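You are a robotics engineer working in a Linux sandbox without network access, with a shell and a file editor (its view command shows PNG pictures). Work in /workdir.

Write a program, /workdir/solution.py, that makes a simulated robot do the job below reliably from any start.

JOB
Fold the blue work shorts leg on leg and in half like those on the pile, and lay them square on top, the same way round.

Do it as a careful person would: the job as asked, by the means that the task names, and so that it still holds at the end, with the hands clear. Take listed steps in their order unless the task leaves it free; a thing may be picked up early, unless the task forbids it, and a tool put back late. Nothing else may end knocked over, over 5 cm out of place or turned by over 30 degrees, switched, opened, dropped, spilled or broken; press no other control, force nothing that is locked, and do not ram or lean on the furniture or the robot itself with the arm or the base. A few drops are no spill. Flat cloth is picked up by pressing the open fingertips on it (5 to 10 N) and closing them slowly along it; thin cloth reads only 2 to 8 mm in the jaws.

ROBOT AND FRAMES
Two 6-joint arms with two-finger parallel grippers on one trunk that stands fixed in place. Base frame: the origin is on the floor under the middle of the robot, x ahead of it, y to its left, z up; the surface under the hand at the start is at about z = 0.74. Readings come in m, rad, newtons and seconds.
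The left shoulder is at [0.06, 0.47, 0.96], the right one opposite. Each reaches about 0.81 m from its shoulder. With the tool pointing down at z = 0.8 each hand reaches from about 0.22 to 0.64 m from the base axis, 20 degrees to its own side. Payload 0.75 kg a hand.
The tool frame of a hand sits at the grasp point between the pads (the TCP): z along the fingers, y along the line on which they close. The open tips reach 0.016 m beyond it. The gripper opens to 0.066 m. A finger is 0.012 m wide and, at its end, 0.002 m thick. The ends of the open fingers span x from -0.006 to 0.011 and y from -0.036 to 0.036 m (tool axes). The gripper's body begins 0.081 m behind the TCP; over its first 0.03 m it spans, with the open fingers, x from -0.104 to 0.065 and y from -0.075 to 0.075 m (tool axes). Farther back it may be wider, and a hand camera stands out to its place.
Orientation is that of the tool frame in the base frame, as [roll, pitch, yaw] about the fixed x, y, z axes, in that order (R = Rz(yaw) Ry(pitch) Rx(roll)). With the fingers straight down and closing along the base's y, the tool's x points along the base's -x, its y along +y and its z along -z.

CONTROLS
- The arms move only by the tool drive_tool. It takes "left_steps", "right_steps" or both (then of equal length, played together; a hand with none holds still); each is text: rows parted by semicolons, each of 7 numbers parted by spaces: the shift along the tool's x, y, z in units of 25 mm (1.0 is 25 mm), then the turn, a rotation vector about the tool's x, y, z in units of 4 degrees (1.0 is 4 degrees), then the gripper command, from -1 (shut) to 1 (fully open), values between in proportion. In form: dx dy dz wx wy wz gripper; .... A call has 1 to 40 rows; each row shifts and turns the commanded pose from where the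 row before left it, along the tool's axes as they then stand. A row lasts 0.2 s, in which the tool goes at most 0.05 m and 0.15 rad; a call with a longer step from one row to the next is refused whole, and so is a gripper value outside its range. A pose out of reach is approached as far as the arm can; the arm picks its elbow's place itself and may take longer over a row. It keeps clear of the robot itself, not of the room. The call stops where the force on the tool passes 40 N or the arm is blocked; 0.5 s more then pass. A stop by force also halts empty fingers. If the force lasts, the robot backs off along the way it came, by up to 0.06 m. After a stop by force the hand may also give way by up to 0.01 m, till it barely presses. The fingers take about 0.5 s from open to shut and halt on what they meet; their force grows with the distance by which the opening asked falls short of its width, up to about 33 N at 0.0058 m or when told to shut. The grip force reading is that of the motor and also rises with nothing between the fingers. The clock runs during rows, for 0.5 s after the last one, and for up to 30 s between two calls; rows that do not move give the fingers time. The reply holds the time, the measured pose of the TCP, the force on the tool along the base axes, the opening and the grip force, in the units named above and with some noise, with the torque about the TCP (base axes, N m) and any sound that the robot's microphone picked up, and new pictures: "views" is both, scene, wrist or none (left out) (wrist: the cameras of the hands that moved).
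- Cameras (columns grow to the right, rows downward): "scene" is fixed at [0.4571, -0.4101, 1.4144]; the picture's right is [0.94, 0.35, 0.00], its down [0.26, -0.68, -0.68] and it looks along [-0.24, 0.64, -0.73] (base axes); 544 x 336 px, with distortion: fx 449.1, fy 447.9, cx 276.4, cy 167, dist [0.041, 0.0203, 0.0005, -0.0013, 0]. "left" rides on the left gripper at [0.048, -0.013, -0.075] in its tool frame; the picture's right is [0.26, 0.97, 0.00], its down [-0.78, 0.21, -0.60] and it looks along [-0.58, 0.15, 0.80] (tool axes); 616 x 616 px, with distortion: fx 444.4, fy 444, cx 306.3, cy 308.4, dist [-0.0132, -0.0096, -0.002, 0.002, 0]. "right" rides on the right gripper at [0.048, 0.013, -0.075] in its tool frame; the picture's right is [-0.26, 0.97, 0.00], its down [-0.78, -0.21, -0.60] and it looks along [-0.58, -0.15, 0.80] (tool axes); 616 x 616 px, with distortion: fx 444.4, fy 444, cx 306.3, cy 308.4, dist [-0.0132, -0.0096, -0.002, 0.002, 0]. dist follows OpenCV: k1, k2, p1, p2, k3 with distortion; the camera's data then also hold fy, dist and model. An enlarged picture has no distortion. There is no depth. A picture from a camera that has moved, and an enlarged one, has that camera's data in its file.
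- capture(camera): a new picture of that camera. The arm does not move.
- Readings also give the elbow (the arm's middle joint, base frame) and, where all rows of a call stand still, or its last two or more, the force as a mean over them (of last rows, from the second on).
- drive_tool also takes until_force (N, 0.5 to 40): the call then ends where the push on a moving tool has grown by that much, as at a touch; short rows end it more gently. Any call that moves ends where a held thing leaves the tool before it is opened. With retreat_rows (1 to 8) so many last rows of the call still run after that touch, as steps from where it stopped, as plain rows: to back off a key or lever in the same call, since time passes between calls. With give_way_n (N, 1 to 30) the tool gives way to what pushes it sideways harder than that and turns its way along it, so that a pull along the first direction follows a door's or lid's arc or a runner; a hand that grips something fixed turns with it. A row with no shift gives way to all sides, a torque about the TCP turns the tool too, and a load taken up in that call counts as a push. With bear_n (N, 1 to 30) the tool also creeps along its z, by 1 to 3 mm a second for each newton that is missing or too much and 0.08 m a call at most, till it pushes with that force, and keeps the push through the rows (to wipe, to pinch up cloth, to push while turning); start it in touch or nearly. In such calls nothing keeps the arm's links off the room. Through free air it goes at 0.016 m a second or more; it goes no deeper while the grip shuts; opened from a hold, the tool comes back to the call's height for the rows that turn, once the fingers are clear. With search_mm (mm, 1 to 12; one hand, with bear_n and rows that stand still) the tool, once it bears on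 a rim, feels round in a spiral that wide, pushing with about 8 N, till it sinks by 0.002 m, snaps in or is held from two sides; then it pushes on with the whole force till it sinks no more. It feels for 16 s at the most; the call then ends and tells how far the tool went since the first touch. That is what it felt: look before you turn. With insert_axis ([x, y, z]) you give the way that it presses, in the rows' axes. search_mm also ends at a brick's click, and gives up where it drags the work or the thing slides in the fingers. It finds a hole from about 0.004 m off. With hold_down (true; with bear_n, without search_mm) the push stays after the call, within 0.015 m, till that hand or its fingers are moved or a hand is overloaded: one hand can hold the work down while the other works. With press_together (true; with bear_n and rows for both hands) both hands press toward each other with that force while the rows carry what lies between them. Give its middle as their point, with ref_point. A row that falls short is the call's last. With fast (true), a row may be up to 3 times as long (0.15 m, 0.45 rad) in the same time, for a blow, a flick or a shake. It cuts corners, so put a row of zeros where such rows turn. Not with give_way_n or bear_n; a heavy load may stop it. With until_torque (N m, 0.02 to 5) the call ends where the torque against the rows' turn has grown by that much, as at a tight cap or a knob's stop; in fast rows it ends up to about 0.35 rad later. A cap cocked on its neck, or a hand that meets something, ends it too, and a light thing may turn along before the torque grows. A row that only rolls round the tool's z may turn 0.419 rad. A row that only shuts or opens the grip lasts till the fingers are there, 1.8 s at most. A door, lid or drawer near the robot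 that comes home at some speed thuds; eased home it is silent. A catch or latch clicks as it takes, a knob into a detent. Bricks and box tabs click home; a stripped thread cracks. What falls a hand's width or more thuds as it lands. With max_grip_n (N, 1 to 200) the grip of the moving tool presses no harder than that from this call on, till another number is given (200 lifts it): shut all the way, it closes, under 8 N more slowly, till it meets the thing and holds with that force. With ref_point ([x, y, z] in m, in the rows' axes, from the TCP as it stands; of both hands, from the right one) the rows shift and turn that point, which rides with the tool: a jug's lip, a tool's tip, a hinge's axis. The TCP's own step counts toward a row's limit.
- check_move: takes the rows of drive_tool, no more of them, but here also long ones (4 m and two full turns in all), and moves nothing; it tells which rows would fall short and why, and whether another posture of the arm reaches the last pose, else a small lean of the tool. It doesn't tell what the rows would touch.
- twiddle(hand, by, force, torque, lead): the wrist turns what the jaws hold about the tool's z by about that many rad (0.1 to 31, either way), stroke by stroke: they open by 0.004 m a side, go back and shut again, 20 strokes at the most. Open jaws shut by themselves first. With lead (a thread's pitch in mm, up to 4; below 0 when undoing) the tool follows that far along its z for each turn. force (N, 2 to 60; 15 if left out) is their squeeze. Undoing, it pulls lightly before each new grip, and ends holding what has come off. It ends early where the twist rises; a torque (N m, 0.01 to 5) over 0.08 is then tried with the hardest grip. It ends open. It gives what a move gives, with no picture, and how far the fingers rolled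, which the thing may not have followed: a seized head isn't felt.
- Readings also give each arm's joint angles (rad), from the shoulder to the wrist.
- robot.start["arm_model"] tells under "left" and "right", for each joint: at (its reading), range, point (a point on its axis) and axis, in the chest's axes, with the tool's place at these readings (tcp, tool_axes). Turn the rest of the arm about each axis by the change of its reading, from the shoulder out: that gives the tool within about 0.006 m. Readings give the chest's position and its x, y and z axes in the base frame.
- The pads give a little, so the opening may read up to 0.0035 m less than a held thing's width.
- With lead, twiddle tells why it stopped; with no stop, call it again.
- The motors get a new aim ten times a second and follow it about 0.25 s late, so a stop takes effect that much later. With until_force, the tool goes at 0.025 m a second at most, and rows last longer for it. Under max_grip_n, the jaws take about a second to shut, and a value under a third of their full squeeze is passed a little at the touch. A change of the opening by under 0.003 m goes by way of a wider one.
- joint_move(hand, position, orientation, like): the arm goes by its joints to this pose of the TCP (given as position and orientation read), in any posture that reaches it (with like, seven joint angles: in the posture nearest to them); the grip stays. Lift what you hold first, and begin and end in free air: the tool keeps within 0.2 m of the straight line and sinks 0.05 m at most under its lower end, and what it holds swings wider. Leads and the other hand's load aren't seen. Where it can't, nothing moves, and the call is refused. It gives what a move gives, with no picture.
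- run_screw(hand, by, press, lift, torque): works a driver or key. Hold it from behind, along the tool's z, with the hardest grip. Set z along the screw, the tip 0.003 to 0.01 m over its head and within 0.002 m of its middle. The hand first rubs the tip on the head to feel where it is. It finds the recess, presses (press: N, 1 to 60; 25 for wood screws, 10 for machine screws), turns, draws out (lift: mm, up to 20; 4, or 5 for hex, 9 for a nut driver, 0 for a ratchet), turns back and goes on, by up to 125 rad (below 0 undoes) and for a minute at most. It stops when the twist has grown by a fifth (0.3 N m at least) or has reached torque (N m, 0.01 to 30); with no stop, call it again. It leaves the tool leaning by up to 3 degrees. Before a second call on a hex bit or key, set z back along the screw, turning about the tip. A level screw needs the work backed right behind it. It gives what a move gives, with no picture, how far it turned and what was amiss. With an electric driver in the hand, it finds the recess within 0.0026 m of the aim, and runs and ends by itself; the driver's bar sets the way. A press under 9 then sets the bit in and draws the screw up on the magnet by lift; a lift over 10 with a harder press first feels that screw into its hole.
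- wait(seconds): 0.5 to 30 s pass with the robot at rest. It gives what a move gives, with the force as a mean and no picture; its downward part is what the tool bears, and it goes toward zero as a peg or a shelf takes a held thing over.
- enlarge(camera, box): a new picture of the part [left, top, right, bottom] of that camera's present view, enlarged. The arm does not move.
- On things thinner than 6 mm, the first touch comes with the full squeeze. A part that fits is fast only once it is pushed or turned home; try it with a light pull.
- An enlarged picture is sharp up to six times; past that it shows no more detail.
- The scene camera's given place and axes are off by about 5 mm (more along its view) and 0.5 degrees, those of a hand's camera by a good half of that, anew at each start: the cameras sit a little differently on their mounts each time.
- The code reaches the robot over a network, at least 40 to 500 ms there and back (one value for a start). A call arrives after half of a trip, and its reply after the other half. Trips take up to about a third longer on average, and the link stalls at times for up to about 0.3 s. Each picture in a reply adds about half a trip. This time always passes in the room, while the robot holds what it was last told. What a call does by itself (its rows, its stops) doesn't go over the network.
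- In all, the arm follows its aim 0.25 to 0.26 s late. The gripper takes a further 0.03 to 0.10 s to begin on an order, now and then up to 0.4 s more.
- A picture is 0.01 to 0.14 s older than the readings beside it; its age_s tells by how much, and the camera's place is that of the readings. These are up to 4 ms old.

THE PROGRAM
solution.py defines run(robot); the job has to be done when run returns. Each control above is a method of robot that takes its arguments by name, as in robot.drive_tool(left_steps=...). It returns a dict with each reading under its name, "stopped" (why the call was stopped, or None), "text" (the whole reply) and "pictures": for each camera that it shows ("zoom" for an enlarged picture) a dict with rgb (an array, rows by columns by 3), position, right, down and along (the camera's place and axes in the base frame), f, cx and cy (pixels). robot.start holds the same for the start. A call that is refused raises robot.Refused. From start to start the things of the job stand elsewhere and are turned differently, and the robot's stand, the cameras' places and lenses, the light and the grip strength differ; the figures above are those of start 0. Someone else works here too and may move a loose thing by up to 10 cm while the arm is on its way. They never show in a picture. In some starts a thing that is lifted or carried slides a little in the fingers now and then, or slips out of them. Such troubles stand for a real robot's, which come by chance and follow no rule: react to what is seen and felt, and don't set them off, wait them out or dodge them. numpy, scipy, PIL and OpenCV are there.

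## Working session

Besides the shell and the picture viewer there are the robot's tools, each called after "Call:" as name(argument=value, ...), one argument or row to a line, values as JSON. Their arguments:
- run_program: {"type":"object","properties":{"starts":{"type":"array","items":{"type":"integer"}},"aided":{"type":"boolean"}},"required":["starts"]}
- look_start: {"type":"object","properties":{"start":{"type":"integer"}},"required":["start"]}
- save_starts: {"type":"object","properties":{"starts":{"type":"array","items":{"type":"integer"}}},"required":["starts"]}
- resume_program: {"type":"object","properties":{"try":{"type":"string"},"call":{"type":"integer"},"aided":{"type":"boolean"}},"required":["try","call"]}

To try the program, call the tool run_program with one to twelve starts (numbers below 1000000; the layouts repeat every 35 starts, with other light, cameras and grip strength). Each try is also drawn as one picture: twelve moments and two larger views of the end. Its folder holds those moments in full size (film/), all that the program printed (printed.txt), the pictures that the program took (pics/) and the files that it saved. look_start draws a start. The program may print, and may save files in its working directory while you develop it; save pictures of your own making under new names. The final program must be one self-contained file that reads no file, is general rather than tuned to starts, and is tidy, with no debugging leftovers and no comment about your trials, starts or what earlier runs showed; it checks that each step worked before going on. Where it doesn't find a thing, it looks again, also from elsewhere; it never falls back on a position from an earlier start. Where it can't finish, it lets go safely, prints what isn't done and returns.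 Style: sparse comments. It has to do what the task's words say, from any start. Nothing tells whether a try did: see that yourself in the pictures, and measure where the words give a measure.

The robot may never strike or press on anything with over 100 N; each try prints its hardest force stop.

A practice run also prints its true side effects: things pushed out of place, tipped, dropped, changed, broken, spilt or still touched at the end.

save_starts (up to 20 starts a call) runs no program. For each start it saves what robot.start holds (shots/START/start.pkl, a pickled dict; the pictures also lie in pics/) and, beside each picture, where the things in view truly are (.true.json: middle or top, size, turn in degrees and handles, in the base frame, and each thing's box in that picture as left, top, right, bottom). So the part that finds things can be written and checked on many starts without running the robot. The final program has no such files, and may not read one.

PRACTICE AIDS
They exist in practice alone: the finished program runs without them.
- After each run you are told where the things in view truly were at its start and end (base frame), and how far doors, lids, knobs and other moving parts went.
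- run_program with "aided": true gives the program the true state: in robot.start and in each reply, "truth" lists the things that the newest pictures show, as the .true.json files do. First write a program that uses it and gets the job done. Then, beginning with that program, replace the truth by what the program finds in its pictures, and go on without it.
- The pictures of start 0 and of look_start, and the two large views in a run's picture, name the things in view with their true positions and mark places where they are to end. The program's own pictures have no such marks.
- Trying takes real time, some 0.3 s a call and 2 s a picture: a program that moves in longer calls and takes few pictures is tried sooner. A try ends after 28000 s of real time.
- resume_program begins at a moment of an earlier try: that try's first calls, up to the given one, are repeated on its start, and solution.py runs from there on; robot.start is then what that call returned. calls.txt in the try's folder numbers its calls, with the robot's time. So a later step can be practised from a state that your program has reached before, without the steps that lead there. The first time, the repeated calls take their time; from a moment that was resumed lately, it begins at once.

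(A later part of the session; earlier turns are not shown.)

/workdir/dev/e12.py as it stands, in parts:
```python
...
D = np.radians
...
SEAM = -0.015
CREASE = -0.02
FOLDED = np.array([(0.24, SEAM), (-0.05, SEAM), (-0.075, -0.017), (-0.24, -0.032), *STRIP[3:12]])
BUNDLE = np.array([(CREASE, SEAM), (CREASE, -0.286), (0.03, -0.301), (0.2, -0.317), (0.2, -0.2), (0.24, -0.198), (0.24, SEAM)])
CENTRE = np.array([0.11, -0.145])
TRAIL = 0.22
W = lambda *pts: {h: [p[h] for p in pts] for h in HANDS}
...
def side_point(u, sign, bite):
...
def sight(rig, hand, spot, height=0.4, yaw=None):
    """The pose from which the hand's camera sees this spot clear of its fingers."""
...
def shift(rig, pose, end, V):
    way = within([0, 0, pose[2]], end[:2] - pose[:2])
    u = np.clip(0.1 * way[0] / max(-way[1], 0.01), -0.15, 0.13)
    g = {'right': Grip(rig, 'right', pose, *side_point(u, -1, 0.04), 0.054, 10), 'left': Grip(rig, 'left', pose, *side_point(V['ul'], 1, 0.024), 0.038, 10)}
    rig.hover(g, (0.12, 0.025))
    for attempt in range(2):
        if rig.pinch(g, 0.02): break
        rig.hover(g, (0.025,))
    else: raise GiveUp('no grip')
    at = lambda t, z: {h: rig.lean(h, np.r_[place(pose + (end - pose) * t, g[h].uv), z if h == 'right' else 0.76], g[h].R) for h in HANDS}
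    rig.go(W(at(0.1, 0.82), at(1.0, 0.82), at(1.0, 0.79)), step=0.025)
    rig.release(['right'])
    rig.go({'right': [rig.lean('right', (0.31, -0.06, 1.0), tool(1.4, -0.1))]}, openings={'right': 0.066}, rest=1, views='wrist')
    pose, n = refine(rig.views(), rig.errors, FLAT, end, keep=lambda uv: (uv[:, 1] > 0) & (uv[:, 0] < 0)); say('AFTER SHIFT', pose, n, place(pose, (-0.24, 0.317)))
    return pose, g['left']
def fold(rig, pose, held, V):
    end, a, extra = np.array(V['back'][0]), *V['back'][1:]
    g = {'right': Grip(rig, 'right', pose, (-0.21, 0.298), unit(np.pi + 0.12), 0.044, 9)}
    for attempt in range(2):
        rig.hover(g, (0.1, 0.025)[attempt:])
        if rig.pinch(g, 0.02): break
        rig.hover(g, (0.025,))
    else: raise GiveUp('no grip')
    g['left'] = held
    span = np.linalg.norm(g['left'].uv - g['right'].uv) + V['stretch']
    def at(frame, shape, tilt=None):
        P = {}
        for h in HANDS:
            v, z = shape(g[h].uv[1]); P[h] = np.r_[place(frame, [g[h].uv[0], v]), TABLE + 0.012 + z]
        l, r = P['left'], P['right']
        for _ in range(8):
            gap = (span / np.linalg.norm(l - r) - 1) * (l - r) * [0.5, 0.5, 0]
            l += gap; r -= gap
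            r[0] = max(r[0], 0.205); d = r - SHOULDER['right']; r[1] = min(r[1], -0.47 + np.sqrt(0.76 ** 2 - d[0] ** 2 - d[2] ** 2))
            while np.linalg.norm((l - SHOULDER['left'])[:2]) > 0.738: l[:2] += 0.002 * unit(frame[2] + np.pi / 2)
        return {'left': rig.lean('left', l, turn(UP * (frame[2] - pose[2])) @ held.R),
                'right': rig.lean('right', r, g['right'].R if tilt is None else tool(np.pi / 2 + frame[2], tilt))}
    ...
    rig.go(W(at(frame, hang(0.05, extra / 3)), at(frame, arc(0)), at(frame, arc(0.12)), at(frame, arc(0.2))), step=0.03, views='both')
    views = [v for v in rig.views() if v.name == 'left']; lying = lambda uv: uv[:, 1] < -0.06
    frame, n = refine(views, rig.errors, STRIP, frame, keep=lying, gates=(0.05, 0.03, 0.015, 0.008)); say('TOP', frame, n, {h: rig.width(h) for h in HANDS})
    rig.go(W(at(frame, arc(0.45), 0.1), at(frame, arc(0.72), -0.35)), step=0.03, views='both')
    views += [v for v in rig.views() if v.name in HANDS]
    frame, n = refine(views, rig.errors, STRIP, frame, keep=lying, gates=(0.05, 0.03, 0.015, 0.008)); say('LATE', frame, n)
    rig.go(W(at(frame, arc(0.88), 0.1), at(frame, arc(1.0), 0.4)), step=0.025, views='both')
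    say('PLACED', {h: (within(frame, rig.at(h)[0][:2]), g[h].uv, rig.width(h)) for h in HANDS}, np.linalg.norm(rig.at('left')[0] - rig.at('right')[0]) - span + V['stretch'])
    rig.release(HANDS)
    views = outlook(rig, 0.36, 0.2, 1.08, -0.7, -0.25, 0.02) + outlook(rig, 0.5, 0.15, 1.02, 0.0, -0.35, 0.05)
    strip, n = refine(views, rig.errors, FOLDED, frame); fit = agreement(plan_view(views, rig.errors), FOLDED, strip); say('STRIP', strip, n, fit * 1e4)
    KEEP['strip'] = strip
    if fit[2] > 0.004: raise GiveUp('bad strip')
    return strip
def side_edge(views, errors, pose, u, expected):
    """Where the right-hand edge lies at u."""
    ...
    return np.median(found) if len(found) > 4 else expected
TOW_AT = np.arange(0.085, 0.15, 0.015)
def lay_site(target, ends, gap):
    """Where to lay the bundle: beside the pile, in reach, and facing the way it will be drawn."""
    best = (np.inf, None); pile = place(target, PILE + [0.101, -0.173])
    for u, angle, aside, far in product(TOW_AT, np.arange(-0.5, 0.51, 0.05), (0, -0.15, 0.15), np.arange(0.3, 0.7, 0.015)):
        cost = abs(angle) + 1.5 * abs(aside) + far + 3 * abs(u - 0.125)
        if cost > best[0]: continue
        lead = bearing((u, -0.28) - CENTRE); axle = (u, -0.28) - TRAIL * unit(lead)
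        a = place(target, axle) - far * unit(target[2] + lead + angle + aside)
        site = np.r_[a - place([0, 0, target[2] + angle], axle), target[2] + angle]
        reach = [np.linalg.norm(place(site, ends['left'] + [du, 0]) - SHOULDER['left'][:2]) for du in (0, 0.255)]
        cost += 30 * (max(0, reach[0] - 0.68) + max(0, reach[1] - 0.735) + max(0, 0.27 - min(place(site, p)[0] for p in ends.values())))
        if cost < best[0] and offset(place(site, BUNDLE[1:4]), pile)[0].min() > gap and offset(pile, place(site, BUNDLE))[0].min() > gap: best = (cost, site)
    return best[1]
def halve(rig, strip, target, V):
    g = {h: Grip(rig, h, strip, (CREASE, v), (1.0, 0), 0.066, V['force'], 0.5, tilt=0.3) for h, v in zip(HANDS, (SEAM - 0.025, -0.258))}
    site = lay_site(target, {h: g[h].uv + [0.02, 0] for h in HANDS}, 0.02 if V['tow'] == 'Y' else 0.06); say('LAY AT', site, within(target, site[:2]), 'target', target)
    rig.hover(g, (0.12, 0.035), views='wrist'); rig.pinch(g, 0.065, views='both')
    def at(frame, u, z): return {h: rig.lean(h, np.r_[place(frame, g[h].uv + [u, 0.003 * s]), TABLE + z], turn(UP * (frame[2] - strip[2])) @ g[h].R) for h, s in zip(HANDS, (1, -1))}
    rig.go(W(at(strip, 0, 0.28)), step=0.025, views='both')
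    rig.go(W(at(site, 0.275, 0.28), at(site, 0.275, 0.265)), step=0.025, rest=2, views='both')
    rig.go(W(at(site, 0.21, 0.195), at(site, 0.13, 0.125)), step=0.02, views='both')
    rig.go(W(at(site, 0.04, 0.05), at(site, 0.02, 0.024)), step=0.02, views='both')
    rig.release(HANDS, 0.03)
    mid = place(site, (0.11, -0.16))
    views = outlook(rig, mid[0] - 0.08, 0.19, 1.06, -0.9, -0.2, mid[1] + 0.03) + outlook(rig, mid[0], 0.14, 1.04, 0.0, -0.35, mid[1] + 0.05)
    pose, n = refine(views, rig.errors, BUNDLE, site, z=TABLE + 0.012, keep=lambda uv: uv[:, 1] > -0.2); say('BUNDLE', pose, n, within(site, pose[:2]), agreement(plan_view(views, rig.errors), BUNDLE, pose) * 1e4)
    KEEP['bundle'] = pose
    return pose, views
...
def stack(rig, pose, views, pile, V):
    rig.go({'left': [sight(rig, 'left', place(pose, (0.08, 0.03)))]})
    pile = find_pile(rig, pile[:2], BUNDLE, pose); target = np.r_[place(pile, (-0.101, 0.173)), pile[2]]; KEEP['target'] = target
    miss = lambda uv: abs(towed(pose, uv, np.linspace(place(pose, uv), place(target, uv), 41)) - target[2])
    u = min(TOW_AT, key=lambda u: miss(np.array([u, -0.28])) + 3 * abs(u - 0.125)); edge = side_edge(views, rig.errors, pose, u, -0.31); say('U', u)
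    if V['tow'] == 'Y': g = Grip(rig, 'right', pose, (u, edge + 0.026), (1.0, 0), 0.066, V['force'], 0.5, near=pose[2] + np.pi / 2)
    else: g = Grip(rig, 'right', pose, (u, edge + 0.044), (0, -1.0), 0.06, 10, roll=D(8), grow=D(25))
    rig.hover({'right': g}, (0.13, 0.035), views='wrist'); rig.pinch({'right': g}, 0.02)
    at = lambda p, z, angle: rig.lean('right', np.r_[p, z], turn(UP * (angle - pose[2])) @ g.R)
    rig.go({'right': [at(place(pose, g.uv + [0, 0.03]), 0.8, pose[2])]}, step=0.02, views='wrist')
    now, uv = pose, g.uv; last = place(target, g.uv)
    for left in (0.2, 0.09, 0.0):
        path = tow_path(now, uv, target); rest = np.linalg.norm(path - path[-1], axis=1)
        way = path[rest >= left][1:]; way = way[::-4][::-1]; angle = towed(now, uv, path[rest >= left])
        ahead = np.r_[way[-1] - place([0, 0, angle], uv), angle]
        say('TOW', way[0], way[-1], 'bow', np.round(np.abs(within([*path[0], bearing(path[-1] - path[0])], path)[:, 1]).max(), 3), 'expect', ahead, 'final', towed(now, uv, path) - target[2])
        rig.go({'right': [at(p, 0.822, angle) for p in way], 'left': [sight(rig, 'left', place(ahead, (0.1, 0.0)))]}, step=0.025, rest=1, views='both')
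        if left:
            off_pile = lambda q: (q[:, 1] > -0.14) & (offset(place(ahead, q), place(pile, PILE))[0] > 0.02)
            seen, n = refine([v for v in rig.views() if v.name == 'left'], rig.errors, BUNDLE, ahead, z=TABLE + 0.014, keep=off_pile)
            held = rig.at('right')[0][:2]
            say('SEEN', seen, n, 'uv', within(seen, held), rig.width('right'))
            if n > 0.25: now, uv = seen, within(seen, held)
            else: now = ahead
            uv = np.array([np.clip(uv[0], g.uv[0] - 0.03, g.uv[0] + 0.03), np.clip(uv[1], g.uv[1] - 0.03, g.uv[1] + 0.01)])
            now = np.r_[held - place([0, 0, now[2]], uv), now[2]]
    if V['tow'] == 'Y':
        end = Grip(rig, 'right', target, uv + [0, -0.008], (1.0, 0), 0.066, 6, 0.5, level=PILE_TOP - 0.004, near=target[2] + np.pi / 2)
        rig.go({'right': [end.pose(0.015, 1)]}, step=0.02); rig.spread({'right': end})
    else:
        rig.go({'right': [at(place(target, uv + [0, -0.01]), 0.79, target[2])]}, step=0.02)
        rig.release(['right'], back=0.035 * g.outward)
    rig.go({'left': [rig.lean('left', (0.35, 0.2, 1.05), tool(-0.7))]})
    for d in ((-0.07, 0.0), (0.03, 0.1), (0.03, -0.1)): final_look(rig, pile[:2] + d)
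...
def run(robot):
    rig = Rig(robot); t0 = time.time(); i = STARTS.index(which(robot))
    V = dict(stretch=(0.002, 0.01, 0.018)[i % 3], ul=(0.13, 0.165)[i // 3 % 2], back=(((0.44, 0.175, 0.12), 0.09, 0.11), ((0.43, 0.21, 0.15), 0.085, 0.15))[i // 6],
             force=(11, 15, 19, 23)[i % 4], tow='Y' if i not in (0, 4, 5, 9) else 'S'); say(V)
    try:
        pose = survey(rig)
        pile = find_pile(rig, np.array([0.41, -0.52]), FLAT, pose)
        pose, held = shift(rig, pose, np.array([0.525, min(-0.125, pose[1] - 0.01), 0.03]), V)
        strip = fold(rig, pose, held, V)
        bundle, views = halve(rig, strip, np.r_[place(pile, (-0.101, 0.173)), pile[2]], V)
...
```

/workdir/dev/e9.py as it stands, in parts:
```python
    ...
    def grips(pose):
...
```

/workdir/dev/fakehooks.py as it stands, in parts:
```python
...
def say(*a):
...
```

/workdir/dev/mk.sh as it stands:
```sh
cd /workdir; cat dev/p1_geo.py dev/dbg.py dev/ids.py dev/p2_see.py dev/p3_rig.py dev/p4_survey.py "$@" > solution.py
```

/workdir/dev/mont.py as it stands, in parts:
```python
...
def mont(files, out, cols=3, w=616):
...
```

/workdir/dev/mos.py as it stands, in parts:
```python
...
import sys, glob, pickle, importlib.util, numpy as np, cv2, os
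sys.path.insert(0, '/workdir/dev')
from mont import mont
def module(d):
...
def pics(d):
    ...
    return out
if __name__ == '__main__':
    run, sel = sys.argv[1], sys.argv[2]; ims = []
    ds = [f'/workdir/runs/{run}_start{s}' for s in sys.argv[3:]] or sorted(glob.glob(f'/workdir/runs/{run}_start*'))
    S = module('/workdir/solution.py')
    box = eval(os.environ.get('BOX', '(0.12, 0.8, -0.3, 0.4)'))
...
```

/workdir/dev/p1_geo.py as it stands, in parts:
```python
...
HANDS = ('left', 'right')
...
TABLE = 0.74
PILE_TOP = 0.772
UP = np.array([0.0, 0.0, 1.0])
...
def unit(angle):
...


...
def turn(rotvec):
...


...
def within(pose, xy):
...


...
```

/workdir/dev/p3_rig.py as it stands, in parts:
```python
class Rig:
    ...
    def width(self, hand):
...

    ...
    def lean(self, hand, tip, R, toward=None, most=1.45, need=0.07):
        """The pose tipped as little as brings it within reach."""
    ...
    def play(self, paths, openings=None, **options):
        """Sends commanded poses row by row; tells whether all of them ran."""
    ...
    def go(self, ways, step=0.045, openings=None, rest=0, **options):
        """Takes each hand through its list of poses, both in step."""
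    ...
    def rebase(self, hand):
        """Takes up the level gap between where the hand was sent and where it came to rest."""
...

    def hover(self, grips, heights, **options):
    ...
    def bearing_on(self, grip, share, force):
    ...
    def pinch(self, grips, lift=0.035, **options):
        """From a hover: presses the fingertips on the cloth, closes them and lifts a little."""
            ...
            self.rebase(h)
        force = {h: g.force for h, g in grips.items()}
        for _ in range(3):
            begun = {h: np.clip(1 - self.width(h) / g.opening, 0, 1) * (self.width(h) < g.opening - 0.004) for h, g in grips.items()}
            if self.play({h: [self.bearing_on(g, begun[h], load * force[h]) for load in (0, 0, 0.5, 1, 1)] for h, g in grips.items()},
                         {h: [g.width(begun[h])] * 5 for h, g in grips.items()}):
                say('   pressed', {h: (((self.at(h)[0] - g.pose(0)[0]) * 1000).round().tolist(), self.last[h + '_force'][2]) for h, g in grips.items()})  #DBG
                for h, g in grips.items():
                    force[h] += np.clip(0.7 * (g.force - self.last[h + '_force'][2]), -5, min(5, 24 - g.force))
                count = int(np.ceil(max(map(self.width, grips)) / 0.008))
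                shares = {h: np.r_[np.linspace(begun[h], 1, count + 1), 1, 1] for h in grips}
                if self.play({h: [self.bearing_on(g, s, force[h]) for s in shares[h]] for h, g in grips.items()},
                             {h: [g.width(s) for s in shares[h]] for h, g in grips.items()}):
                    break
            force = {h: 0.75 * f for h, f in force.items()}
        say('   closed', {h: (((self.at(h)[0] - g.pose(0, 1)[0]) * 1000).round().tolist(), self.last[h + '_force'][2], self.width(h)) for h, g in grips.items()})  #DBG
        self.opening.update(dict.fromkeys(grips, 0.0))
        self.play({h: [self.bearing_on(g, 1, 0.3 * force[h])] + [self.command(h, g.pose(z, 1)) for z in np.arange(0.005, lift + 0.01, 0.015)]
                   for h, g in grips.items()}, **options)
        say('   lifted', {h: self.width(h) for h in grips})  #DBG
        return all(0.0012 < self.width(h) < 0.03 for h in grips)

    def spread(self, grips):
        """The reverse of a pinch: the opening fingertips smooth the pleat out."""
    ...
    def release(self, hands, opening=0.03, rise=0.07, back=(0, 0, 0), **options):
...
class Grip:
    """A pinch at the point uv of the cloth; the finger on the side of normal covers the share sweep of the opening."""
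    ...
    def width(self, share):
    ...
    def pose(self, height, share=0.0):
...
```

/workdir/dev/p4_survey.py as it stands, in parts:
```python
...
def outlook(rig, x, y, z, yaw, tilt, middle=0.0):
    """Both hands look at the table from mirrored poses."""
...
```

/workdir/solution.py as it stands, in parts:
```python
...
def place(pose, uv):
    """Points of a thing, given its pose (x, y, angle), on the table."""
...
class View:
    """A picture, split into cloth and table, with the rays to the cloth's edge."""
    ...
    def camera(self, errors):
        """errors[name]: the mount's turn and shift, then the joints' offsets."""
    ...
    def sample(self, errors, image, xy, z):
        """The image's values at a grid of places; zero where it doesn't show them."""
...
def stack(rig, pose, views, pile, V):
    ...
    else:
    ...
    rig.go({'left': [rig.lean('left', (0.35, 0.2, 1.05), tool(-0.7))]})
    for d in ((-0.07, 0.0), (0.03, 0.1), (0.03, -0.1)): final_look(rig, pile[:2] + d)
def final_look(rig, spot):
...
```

View /workdir/pics/m.png

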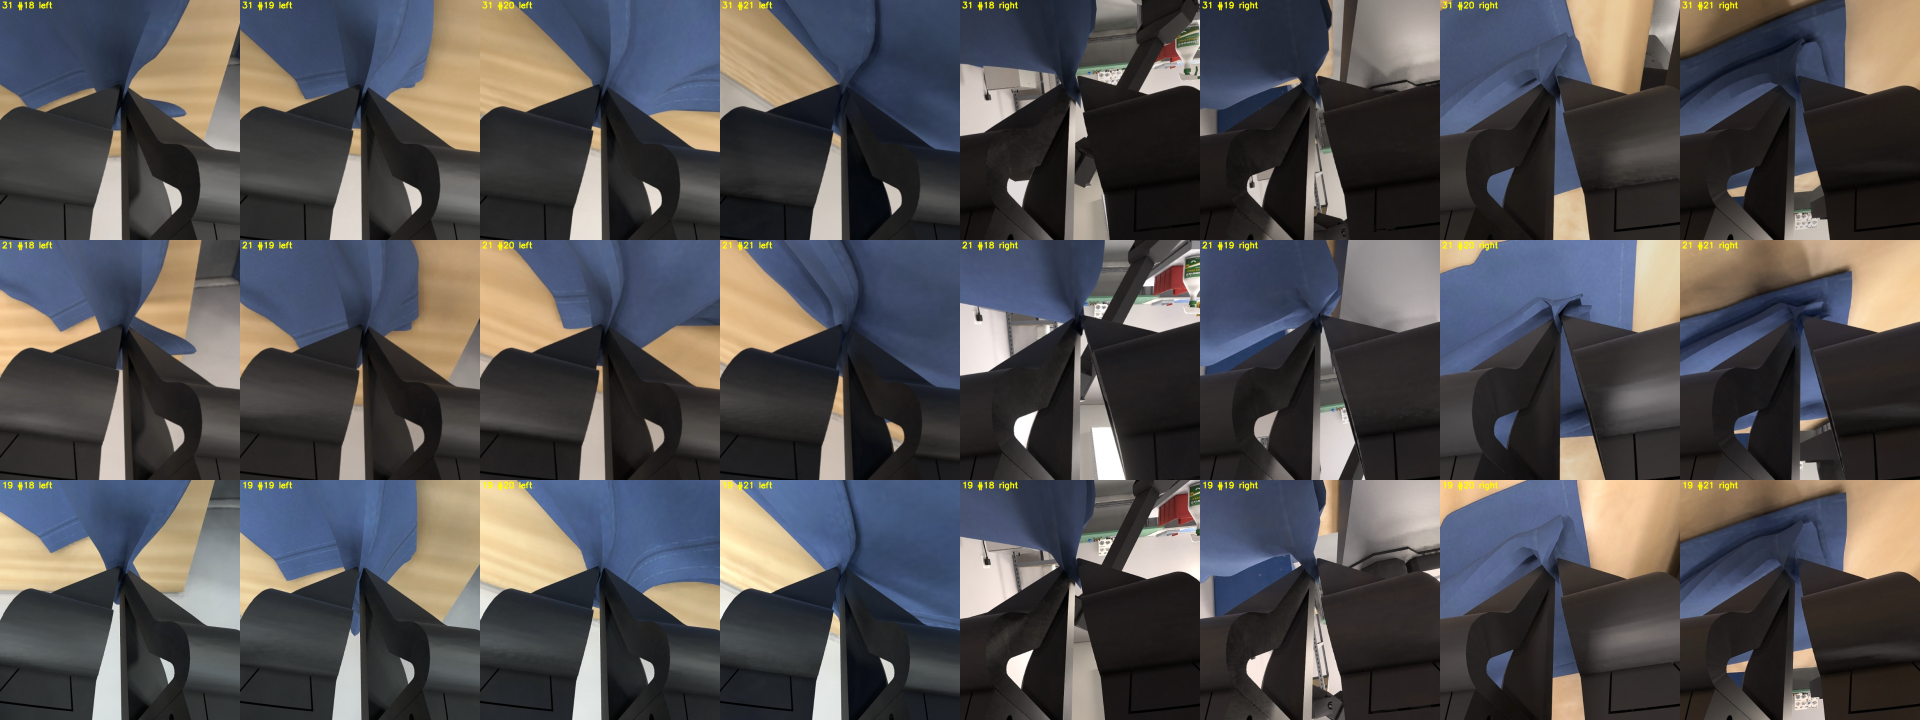

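```bash
cd /workdir; python3 - <<'E'
import sys,json,glob; sys.path.insert(0,'dev')
from mos import *
print(open(sorted(glob.glob('start0/pics/*scene*.json'))[0]).read()[:300])
for f in sorted(glob.glob('shots/31/**/*scene*true.json',recursive=True))[:1]: print(open(f).read()[:1500])
ims=[]
C,K=pics('runs/015_start3')
for n,t,r in K['pics'][-3:]:
    ims.append(r['pictures']['right']['rgb'][:,:,::-1].copy())
mont(ims,'pics/m.png',3,616)
E
```

```text
{"position": [0.4571, -0.4101, 1.4144], "right": [0.9354, 0.3535, 0.0], "down": [0.2585, -0.684, -0.6822], "along": [-0.2411, 0.6381, -0.7312], "f": 449.1, "cx": 276.4, "cy": 167.0, "fy": 447.9, "dist": [0.041, 0.0203, 0.0005, -0.0013, 0], "model": "radial", "age_s": 0.058}
{"time_s": 0.0, "things": [{"name": "blue work shorts", "centre": [0.468, 0.04, 0.743], "corners": [[0.23, -0.277, 0.746], [0.709, -0.155, 0.75], [0.71, 0.238, 0.746], [0.23, 0.357, 0.746]], "top_z": 0.757, "box": [1, 132, 468, 341]}, {"name": "folded work shorts", "centre": [0.493, -0.474, 0.764], "size": [0.317, 0.278, 0.016], "yaw": -95.0, "tilt": 0, "foot_top_z": [0.756, 0.772], "box": [-8, 90, 139, 211]}, {"name": "folded work shorts", "centre": [0.473, -0.468, 0.748], "size": [0.317, 0.278, 0.016], "yaw": -97.0, "tilt": 0, "foot_top_z": [0.737, 0.758], "box": [1, 96, 143, 217]}]}
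```

View /workdir/pics/m.png

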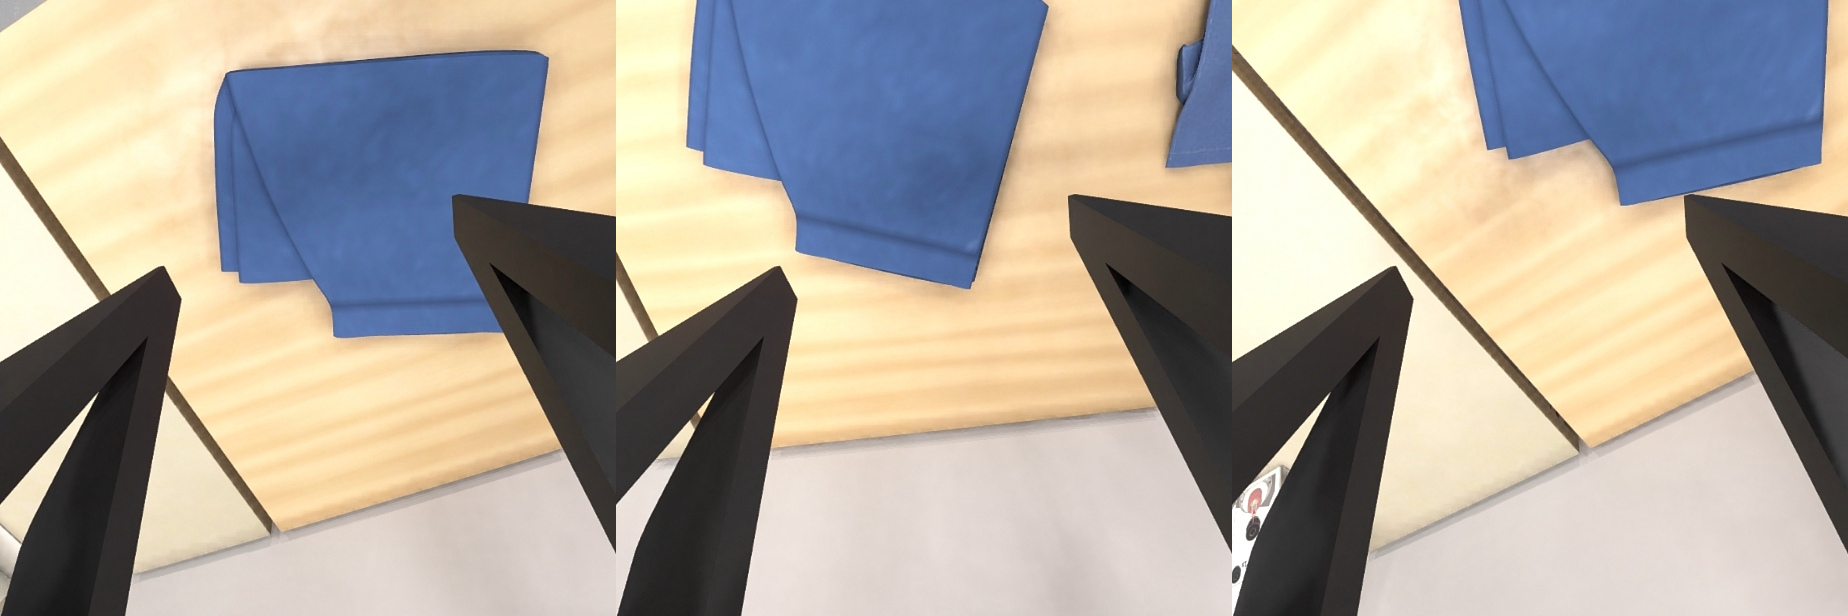

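```bash
cd /workdir; cat > dev/zoom.py <<'E'
"""python3 dev/zoom.py RUN KEY GROUP (u0,u1,v0,v1) Z starts: mosaics in the frame KEEP[KEY]"""
import sys; sys.path.insert(0,'/workdir/dev')
from mos import *
def framed(S,rs,E,pose,box,res,z,names=('left','right')):
    us=np.arange(box[1],box[0],-res); vs=np.arange(box[3],box[2],-res); G=S.place(pose,np.stack(np.meshgrid(us,vs,indexing='ij'),-1))
    best=np.full(G.shape[:2],-9.0); out=np.zeros(G.shape[:2]+(3,),'u1')
    for r in rs:
        for n in r['pictures']:
            if n not in names: continue
            v=S.View(n,r); im=v.sample(E,r['pictures'][n]['rgb'],G,z); o,_=v.camera(E)
            score=-np.linalg.norm(G-o[:2],axis=-1)/(o[2]-z)-5*(cv2.dilate((im.max(-1)<60).astype('u1'),np.ones((9,9),'u1'))); score[im.max(-1)==0]=-9
            m=score>best; out[m]=im[m][:,::-1]; best[m]=score[m]
    out=np.clip(out*1.25,0,255).astype('u1')
    for x in np.arange(np.ceil(box[0]*10)/10,box[1],0.1): r=int(round((box[1]-x)/res)); out[r:r+1,::8]=(0,255,0)
    for y in np.arange(np.ceil(box[2]*10)/10,box[3],0.1): r=int(round((box[3]-y)/res)); out[::8,r:r+1]=(0,255,0)
    return out
def groups(P):
    g=[]
    for i,(_,t,_) in enumerate(P):
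        if t in('outlook','final_look'):
            if g and g[-1][-1]==i-1 and P[i-1][1]==t: g[-1].append(i)
            else: g.append([i])
    return g
SETS={'strip':(1,(-0.28,0.28,-0.37,0.03),0.746),'bundle':(2,(-0.07,0.29,-0.37,0.03),0.752),'target':(-1,(-0.1,0.3,-0.38,0.08),0.78)}
if __name__=='__main__':
    S=module('/workdir/solution.py'); run,key=sys.argv[1:3]; gi,box,z=SETS[key]; res=float(os.environ.get('RES',0.0012)); ims=[]
    for s in sys.argv[3:]:
        C,K=pics(f'/workdir/runs/{run}_start{s}'); P=K['pics']; g=groups(P)
        if key not in K: continue
        im=framed(S,[P[i][2] for i in g[gi]],K['errors'],K[key],box,res,z)
        if key=='target':
            q=S.PILE+[0.101,-0.173]; cv2.polylines(im,[np.round(np.c_[(box[3]-q[:,1])/res,(box[1]-q[:,0])/res]).astype('i4')],True,(0,0,255),1)
        cv2.putText(im,s,(5,20),0,0.7,(0,0,0),2); ims.append(im)
    mont(ims,'/workdir/pics/m.png',int(os.environ.get('COLS',6)),ims[0].shape[1])
E
RES=0.0008 COLS=3 python3 dev/zoom.py 015 strip 21 17 7; cp pics/m.png pics/m1.png; RES=0.0008 COLS=3 python3 dev/zoom.py 015 bundle 21 17 7; python3 -c "
import cv2,numpy as np
cv2.imwrite('/workdir/pics/m.png',np.vstack([cv2.imread('/workdir/pics/m1.png'),cv2.imread('/workdir/pics/m.png')]))"
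```

```text
(no output)
```

View /workdir/pics/m.png

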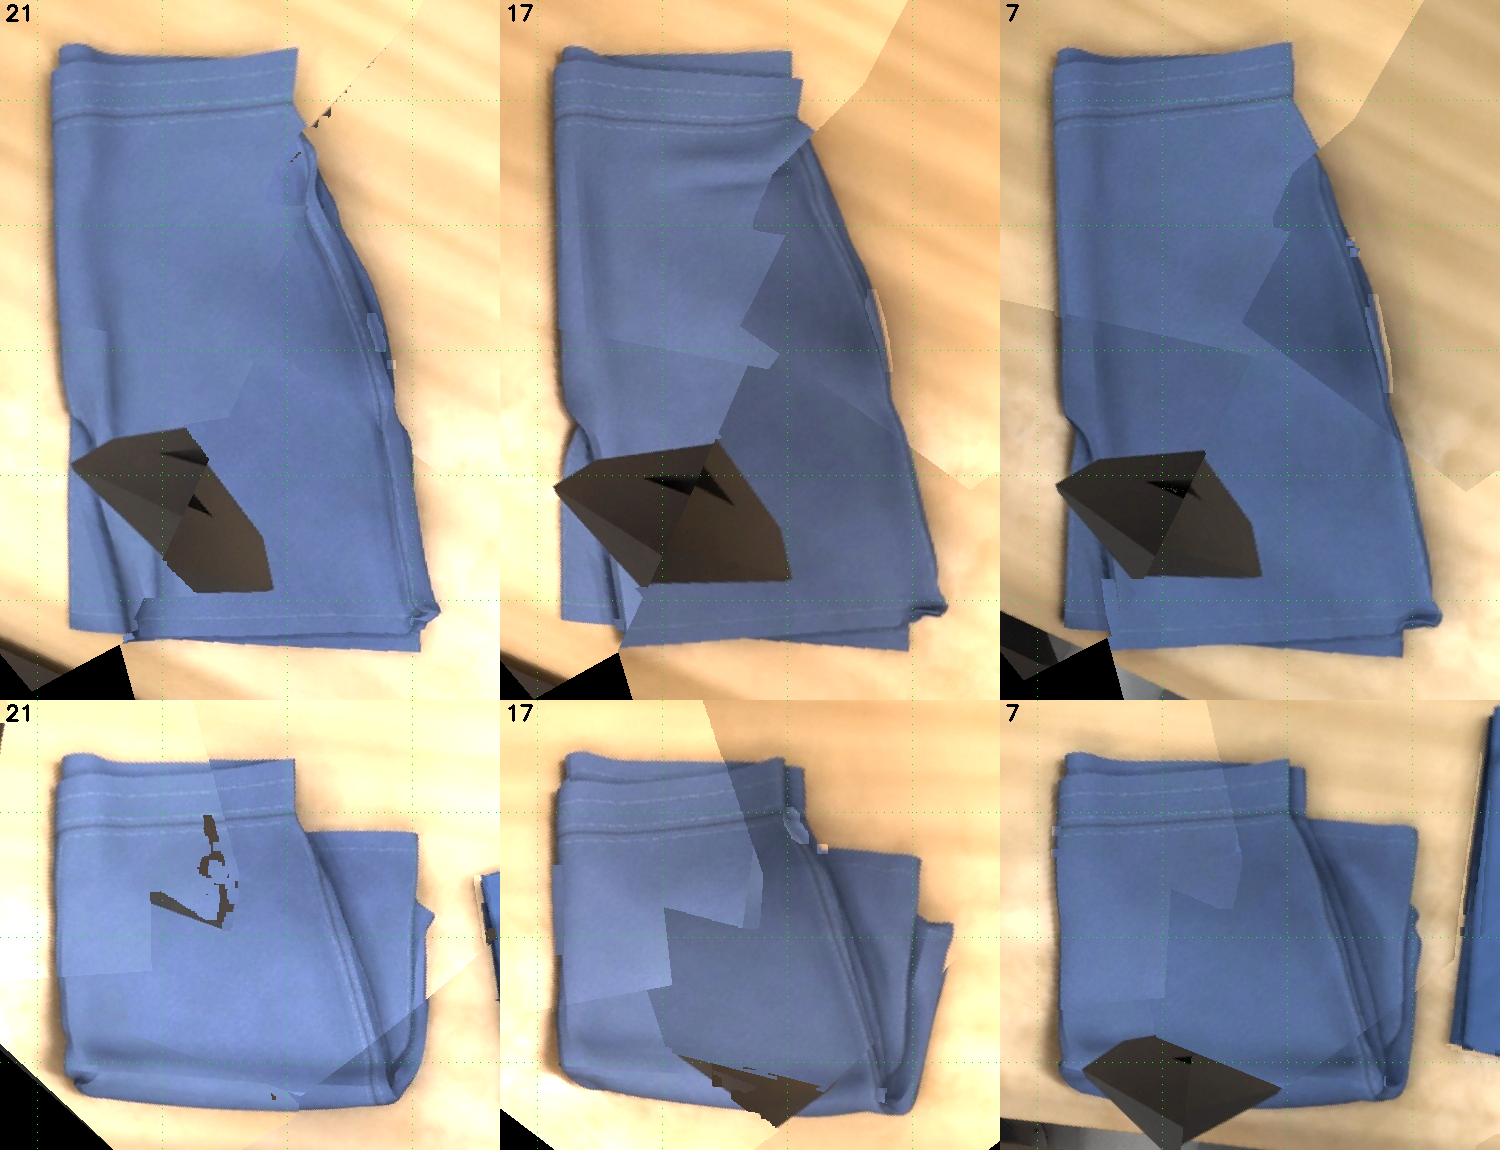

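```bash
cd /workdir; python3 - <<'E'
import re
s=open('dev/p3_rig.py').read()
a=s.index("        force = {h: g.force for h, g in grips.items()}\n        for _ in range(3):"); b=s.index("        say('   closed'")
s=s[:a]+'''        force = {h: g.force for h, g in grips.items()}
        loads = (0, 0, 0.5, 1, 1)
        for _ in range(6):
            begun = {h: np.clip(1 - self.width(h) / g.opening, 0, 1) * (self.width(h) < g.opening - 0.004) for h, g in grips.items()}
            if self.play({h: [self.bearing_on(g, begun[h], load * force[h]) for load in loads] for h, g in grips.items()},
                         {h: [g.width(begun[h])] * len(loads) for h, g in grips.items()}):
                say('   pressed', {h: (((self.at(h)[0] - g.pose(0)[0]) * 1000).round().tolist(), self.last[h + '_force'][2]) for h, g in grips.items()})  #DBG
                if not any(begun.values()):
                    for h, g in grips.items():
                        force[h] += np.clip(0.7 * (g.force - self.last[h + '_force'][2]), -4, 5)
                count = int(np.ceil(max(map(self.width, grips)) / 0.008))
                shares = {h: np.r_[np.linspace(begun[h], 1, count + 1), 1, 1] for h in grips}
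                if self.play({h: [self.bearing_on(g, s, force[h]) for s in shares[h]] for h, g in grips.items()},
                             {h: [g.width(s) for s in shares[h]] for h, g in grips.items()}):
                    break
            if 'force' in str(self.last['stopped']):
                force = {h: 0.75 * f for h, f in force.items()}
            else:
                loads = (1, 1)
'''+s[b:]
open('dev/p3_rig.py','w').write(s)

s=open('dev/e12.py').read()
s=s.replace("CREASE = -0.02\n","").replace("BUNDLE = np.array([(CREASE, SEAM), (CREASE, -0.286), (0.03, -0.301), (0.2, -0.317), (0.2, -0.2), (0.24, -0.198), (0.24, SEAM)])\nCENTRE = np.array([0.11, -0.145])\n",
"""def shapes(crease):
    global CREASE, BUNDLE, CENTRE, ON_PILE
    CREASE = crease; hem = min(0.225 + 2 * crease, 0.238)
    BUNDLE = np.array([(crease - 0.005, SEAM), (crease - 0.005, -0.283), (crease + 0.06, -0.3), (hem, -0.31), (hem, -0.205), (0.24, -0.198), (0.24, SEAM)])
    CENTRE = np.array([crease / 2 + 0.105, -0.145]); ON_PILE = np.array([-0.113 - crease / 2, 0.173])
""")
s=s.replace("PILE + [0.101, -0.173]","PILE - ON_PILE").replace("place(pile, (-0.101, 0.173))","place(pile, ON_PILE)")
s=s.replace("side_point(V['ul'], 1, 0.024), 0.038","side_point(V['ul'], 1, 0.021), 0.036")
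s=s.replace("(-0.21, 0.298), unit(np.pi + 0.12), 0.044, 9","(-0.215, 0.298), unit(np.pi + 0.12), 0.04, 9")
s=s.replace("P[h] = np.r_[place(frame, [g[h].uv[0], v]), TABLE + 0.012 + z]","P[h] = np.r_[place(frame, [g[h].uv[0], v * (0.96 if v < 0 and h == 'right' else 1)]), TABLE + 0.012 + z]")
s=s.replace("""    rig.release(HANDS)
    views = outlook(rig, 0.36""","""    hem = within(frame, rig.at('right')[0][:2])
    if V['hem'] == 'spread':
        k = Grip(rig, 'right', frame, hem + [0.004, 0], (-1.0, 0), 0.045, 6, tilt=0.3); rig.rebase('right'); rig.spread({'right': k})
    elif V['hem'] == 'wipe':
        k = Grip(rig, 'right', frame, hem, (-1.0, 0), 0.03, 5, tilt=0.3); k2 = Grip(rig, 'right', frame, hem + [0.025, 0], (-1.0, 0), 0.03, 4, tilt=0.3); k3 = Grip(rig, 'right', frame, hem + [-0.035, 0], (-1.0, 0), 0.03, 4, tilt=0.3)
        rig.release(['right'], 0.035, 0.035)
        rig.go({'right': [k2.pose(0.04, 1), k2.pose(0.008, 1)]}, openings={'right': 0.0}, step=0.02)
        rig.go({'right': [k2.pose(0.002, 1), k3.pose(0.002, 1), k3.pose(0.05, 1)]}, step=0.012)
    else: rig.release(['right'], 0.05, back=np.r_[-0.022 * unit(frame[2]), 0])
    rig.release(['left'])
    views = outlook(rig, 0.36""")
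s=s.replace("TOW_AT = np.arange(0.085, 0.15, 0.015)\n","")
s=s.replace("def lay_site(target, ends, gap):","def lay_site(target, ends, gap, u):").replace("for u, angle, aside, far in product(TOW_AT, np","for angle, aside, far in product(np").replace(" + far + 3 * abs(u - 0.125)"," + far")
s=s.replace("(u, -0.28) - CENTRE); axle = (u, -0.28)","(u, -0.26) - CENTRE); axle = (u, -0.26)").replace("for du in (0, 0.255)","for du in (0, 0.24)")
s=s.replace("0.066, V['force'], 0.5, tilt=0.3) for h, v in zip(HANDS, (SEAM - 0.025, -0.258))","0.066, 15, 0.5, tilt=0.3) for h, v in zip(HANDS, (SEAM - 0.025, -0.248))")
s=s.replace("0.02 if V['tow'] == 'Y' else 0.06)","0.05, V['u'])")
s=s.replace("""    rig.go(W(at(strip, 0, 0.28)), step=0.025, views='both')
    rig.go(W(at(site, 0.275, 0.28), at(site, 0.275, 0.265)), step=0.025, rest=2, views='both')
    rig.go(W(at(site, 0.21, 0.195), at(site, 0.13, 0.125)), step=0.02, views='both')
    rig.go(W(at(site, 0.04, 0.05), at(site, 0.02, 0.024)), step=0.02, views='both')""",
"""    rig.go(W(at(strip, 0, 0.27), at(site, 0.26, 0.27), at(site, 0.26, 0.25)), step=0.025, rest=2, views='both')
    rig.go(W(at(site, 0.2, 0.185), at(site, 0.125, 0.12), at(site, 0.04, 0.05), at(site, 0.02, 0.024)), step=0.02)""")
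a=s.index("    miss = lambda uv"); b=s.index("    now, uv = pose, g.uv")
s=s[:a]+'''    u = V['u']; edge = side_edge(views, rig.errors, pose, u, -0.31); KEEP['on'] = ON_PILE
    if V['tow'] == 'V': g = Grip(rig, 'right', pose, (u, edge + 0.073), (0, -1.0), 0.062, 14)
    elif V['tow'] == 'W': g = Grip(rig, 'right', pose, (u, edge + 0.042), (0, -1.0), 0.062, 14, 0.5)
    else: g = Grip(rig, 'right', pose, (u, edge + 0.044), (0, -1.0), 0.06, 10, roll=D(8), grow=D(25))
    rig.hover({'right': g}, (0.13, 0.035), views='wrist'); rig.pinch({'right': g}, 0.02)
    at = lambda p, z, angle: rig.lean('right', np.r_[p, z], turn(UP * (angle - pose[2])) @ g.R)
    rig.go({'right': [at(place(pose, g.uv + [0, 0.025]), 0.8, pose[2])]}, step=0.02, views='wrist')
    if V['tow'] == 'W': g.uv = g.uv + [0, 0.028]
'''+s[b:]
s=s.replace("[at(p, 0.822, angle) for p in way]","[at(p, TABLE + V['h'], angle) for p in way]")
s=s.replace("np.clip(uv[1], g.uv[1] - 0.03, g.uv[1] + 0.01)","np.clip(uv[1], g.uv[1] - 0.02, g.uv[1] + 0.03)")
a=s.index("    if V['tow'] == 'Y':\n        end"); b=s.index("    rig.go({'left': [rig.lean('left', (0.35, 0.2, 1.05)")
s=s[:a]+'''    if V['tow'] != 'S':
        end = Grip(rig, 'right', target, g.uv + [0, -0.005], (0, -1.0), 0.062, 6, level=PILE_TOP - 0.002)
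        rig.go({'right': [end.pose(0.02, 1)]}, step=0.02); rig.spread({'right': end})
    else:
        rig.go({'right': [at(place(target, g.uv + [0, -0.01]), 0.79, target[2])]}, step=0.02)
        rig.release(['right'], back=0.035 * g.outward)
'''+s[b:]
s=s.replace("rig.go({'left': [sight(rig, 'left', place(pose, (0.08, 0.03)))]})","rig.go({'left': [sight(rig, 'left', place(pose, (0.08, 0.03)))]})")
s=s.replace("sight(rig, 'left', place(ahead, (0.1, 0.0)))","sight(rig, 'left', place(ahead, (0.1, -0.1)))")
a=s.index("    V = dict("); b=s.index("    try:\n        pose = survey")
s=s[:a]+'''    V = dict(stretch=0.006, ul=(0.10, 0.125)[i // 3 % 2], back=(((0.43, 0.21, 0.15), 0.085, 0.15), ((0.43, 0.235, 0.15), 0.085, 0.165))[i // 6],
             hem=('spread', 'wipe', 'back')[i % 3], tow='VWSV'[i % 4], u=(0.115, 0.135)[i // 2 % 2], h=(0.082, 0.1)[(i + i // 4) % 2], crease=(0.0, 0.012)[(i // 4 + i // 2) % 2]); say(V); shapes(V['crease'])
'''+s[b:]
open('dev/e13.py','w').write(s)
s=open('dev/zoom.py').read().replace("q=S.PILE+[0.101,-0.173]","q=S.PILE-K['on']"); open('dev/zoom.py','w').write(s)
s=open('dev/tow.py').read().replace("S.PILE+[0.101,-0.173]","S.PILE-K['on']"); open('dev/tow.py','w').write(s)
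E
sh dev/mk.sh dev/e13.py; cat dev/fakehooks.py; for s in 31 20 11 26 24 12 21 17 7 19 10 3; do python3 dev/fake2.py $s 2>&1 | tail -2; grep -E "^\{|LOW|LAY|!!" /tmp/fk/log.txt | cut -c1-170; done
```

```text
_shift, _fold, _say = S.shift, S.fold, S.say
PP = (S.place(S.KEEP['pile'], S.PILE), 0.76); r.polys.append(PP)
def shift(rig, pose, goal, *a):
    r.polys = [(S.place(goal, S.FLAT), 0.743), PP]; return _shift(rig, pose, goal, *a)
def fold(rig, pose, grip, V):
    r.polys = [(S.place(np.array(V['back'][0]) + [-0.015, -0.025, 0.2], S.FOLDED), 0.743), PP]; return _fold(rig, pose, grip, V)
def say(*a):
    if a[0] == 'LAY AT': r.polys = [(S.place(a[1], S.BUNDLE), 0.752), PP]
    if a[0] == 'TOW': r.polys = [(S.place(a[6], S.BUNDLE), 0.754), PP]
    _say(*a)
S.shift, S.fold, S.say = shift, fold, say
real 7 sim 133.20000000000002
{'stretch': 0.006, 'ul': 0.1, 'back': ((0.43, 0.21, 0.15), 0.085, 0.15), 'hem': 'spread', 'tow': 'V', 'u': 0.115, 'h': 0.082, 'crease': 0.0}
LAY AT [ 0.396  0.098 -0.087] [-0.034  0.389] target [ 0.396 -0.292 -0.087]
real 7 sim 137.20000000000005
{'stretch': 0.006, 'ul': 0.1, 'back': ((0.43, 0.21, 0.15), 0.085, 0.15), 'hem': 'wipe', 'tow': 'W', 'u': 0.115, 'h': 0.1, 'crease': 0.0}
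LAY AT [ 0.312  0.111 -0.234] [0.052 0.391] target [ 0.246 -0.278 -0.034]
ROW OUT right -0.03885646690393471
real 6 sim 132.40000000000003
{'stretch': 0.006, 'ul': 0.1, 'back': ((0.43, 0.21, 0.15), 0.085, 0.15), 'hem': 'back', 'tow': 'S', 'u': 0.135, 'h': 0.082, 'crease': 0.012}
LAY AT [ 0.29   0.018 -0.196] [0.089 0.404] target [ 0.222 -0.39   0.054]
real 7 sim 138.20000000000005
{'stretch': 0.006, 'ul': 0.125, 'back': ((0.43, 0.21, 0.15), 0.085, 0.15), 'hem': 'spread', 'tow': 'V', 'u': 0.135, 'h': 0.1, 'crease': 0.012}
LAY AT [ 0.378  0.123 -0.283] [-0.185  0.563] target [ 0.339 -0.468 -0.383]
real 7 sim 138.40000000000003
{'stretch': 0.006, 'ul': 0.125, 'back': ((0.43, 0.21, 0.15), 0.085, 0.15), 'hem': 'wipe', 'tow': 'V', 'u': 0.115, 'h': 0.1, 'crease': 0.012}
LAY AT [ 0.415  0.16  -0.146] [-0.082  0.396] target [ 0.378 -0.243 -0.296]
real 6 sim 132.20000000000005
{'stretch': 0.006, 'ul': 0.125, 'back': ((0.43, 0.21, 0.15), 0.085, 0.15), 'hem': 'back', 'tow': 'W', 'u': 0.115, 'h': 0.082, 'crease': 0.012}
LAY AT [0.298 0.003 0.034] [-0.013  0.36 ] target [ 0.323 -0.356  0.034]
real 7 sim 138.00000000000003
{'stretch': 0.006, 'ul': 0.1, 'back': ((0.43, 0.235, 0.15), 0.085, 0.165), 'hem': 'spread', 'tow': 'S', 'u': 0.135, 'h': 0.1, 'crease': 0.0}
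LAY AT [ 0.295  0.286 -0.203] [0.298 0.669] target [ 0.206 -0.442  0.297]
real 7 sim 136.60000000000002
{'stretch': 0.006, 'ul': 0.1, 'back': ((0.43, 0.235, 0.15), 0.085, 0.165), 'hem': 'wipe', 'tow': 'V', 'u': 0.135, 'h': 0.082, 'crease': 0.0}
LAY AT [ 0.288  0.001 -0.122] [-0.091  0.348] target [ 0.336 -0.356 -0.122]
real 6 sim 131.80000000000004
{'stretch': 0.006, 'ul': 0.1, 'back': ((0.43, 0.235, 0.15), 0.085, 0.165), 'hem': 'back', 'tow': 'V', 'u': 0.115, 'h': 0.082, 'crease': 0.0}
LAY AT [0.269 0.069 0.034] [-0.031  0.359] target [ 0.312 -0.288  0.034]
real 7 sim 134.8
{'stretch': 0.006, 'ul': 0.125, 'back': ((0.43, 0.235, 0.15), 0.085, 0.165), 'hem': 'spread', 'tow': 'W', 'u': 0.115, 'h': 0.1, 'crease': 0.0}
LAY AT [ 0.339  0.031 -0.105] [-0.035  0.403] target [ 0.332 -0.374 -0.105]
ROW OUT right -0.0654155169393067
real 7 sim 136.8
{'stretch': 0.006, 'ul': 0.125, 'back': ((0.43, 0.235, 0.15), 0.085, 0.165), 'hem': 'wipe', 'tow': 'S', 'u': 0.135, 'h': 0.082, 'crease': 0.012}
LAY AT [ 0.25  -0.025  0.008] [0.065 0.388] target [ 0.267 -0.418  0.208]
ROW OUT right -0.06474843094096694
real 7 sim 134.20000000000005
{'stretch': 0.006, 'ul': 0.125, 'back': ((0.43, 0.235, 0.15), 0.085, 0.165), 'hem': 'back', 'tow': 'V', 'u': 0.135, 'h': 0.1, 'crease': 0.012}
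LAY AT [ 0.381  0.119 -0.228] [-0.092  0.441] target [ 0.371 -0.331 -0.228]
```

```bash
cd /workdir; grep -n "ROW OUT" -B6 -A3 dev/fake*.py | head -40; for s in 11 3; do python3 dev/fake2.py $s 2>&1 | tail -3; grep -E "GRIP" /tmp/fk/log.txt | cut -c1-170; done
```

```text
dev/fake2.py-29-            p = np.array(s.st[h + '_position']); R = Rot.from_euler('xyz', s.st[h + '_orientation']).as_matrix()
dev/fake2.py-30-            rows = np.array([[float(v) for v in r.split()] for r in k[h + '_steps'].split(';')]); n = len(rows); low = 9
dev/fake2.py-31-            assert n <= 40
dev/fake2.py-32-            for r in rows:
dev/fake2.py-33-                assert np.linalg.norm(r[:3]) * 0.025 <= 0.0501 and np.radians(4 * np.linalg.norm(r[3:6])) <= 0.1501 and abs(r[6]) <= 1, r
dev/fake2.py-34-                p = p + R @ r[:3] * 0.025; R = R @ Rot.from_rotvec(np.radians(4 * r[3:6])).as_matrix(); low = min(low, S.arm(h, p + 0.016 * R[:, 2], R)[2])
dev/fake2.py:35:            if low < 0.0: S.say('ROW OUT', h, low)
dev/fake2.py-36-            s.st[h + '_position'] = list(p); s.st[h + '_orientation'] = list(Rot.from_matrix(R).as_euler('xyz')); s.st[h + '_width'] = max(0.007, (r[6] + 1) * 0.033)
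dev/fake2.py-37-        s.st['time_s'] += 0.2 * n + 0.8; s.st['text'] = ''; r = dict(s.st)
dev/fake2.py-38-        if k.get('views'): r['pictures'] = {n: s.pic(n) for n in s.cam if (n + '_steps' in k) or (n == 'scene' and k['views'] != 'wrist')}
ROW OUT right -0.06012000143077915
ROW OUT right -0.03885646690393471
real 6 sim 132.40000000000003
GRIP right [ 0.532 -0.261  0.74 ] 0.07 yaw 27 tilt 0 force 10
GRIP left [0.512 0.173 0.74 ] 0.07 yaw -23 tilt 0 force 10
GRIP right [0.301 0.167 0.74 ] 0.07 yaw 99 tilt 34 force 9
GRIP left [0.44  0.152 0.74 ] 0.07 yaw -70 tilt 17 force 15
GRIP right [ 0.511 -0.044  0.74 ] 0.028 yaw 110 tilt 31 force 15
GRIP right [ 0.371 -0.266  0.74 ] 0.07 yaw -11 tilt 0 force 10
ROW OUT right -0.07015846135753234
ROW OUT right -0.06474843094096694
real 7 sim 134.20000000000005
GRIP right [ 0.497 -0.227  0.74 ] 0.07 yaw 21 tilt 0 force 10
GRIP left [0.536 0.211 0.74 ] 0.07 yaw -27 tilt 0 force 10
GRIP right [0.301 0.167 0.74 ] 0.07 yaw 99 tilt 34 force 9
GRIP left [0.44  0.177 0.74 ] 0.07 yaw -70 tilt 17 force 15
GRIP right [ 0.511 -0.019  0.74 ] -0.065 yaw 110 tilt 38 force 15
GRIP right [ 0.46  -0.137  0.74 ] 0.07 yaw -13 tilt 0 force 14
GRIP right [ 0.449 -0.592  0.77 ] 0.07 yaw -13 tilt 0 force 6
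```

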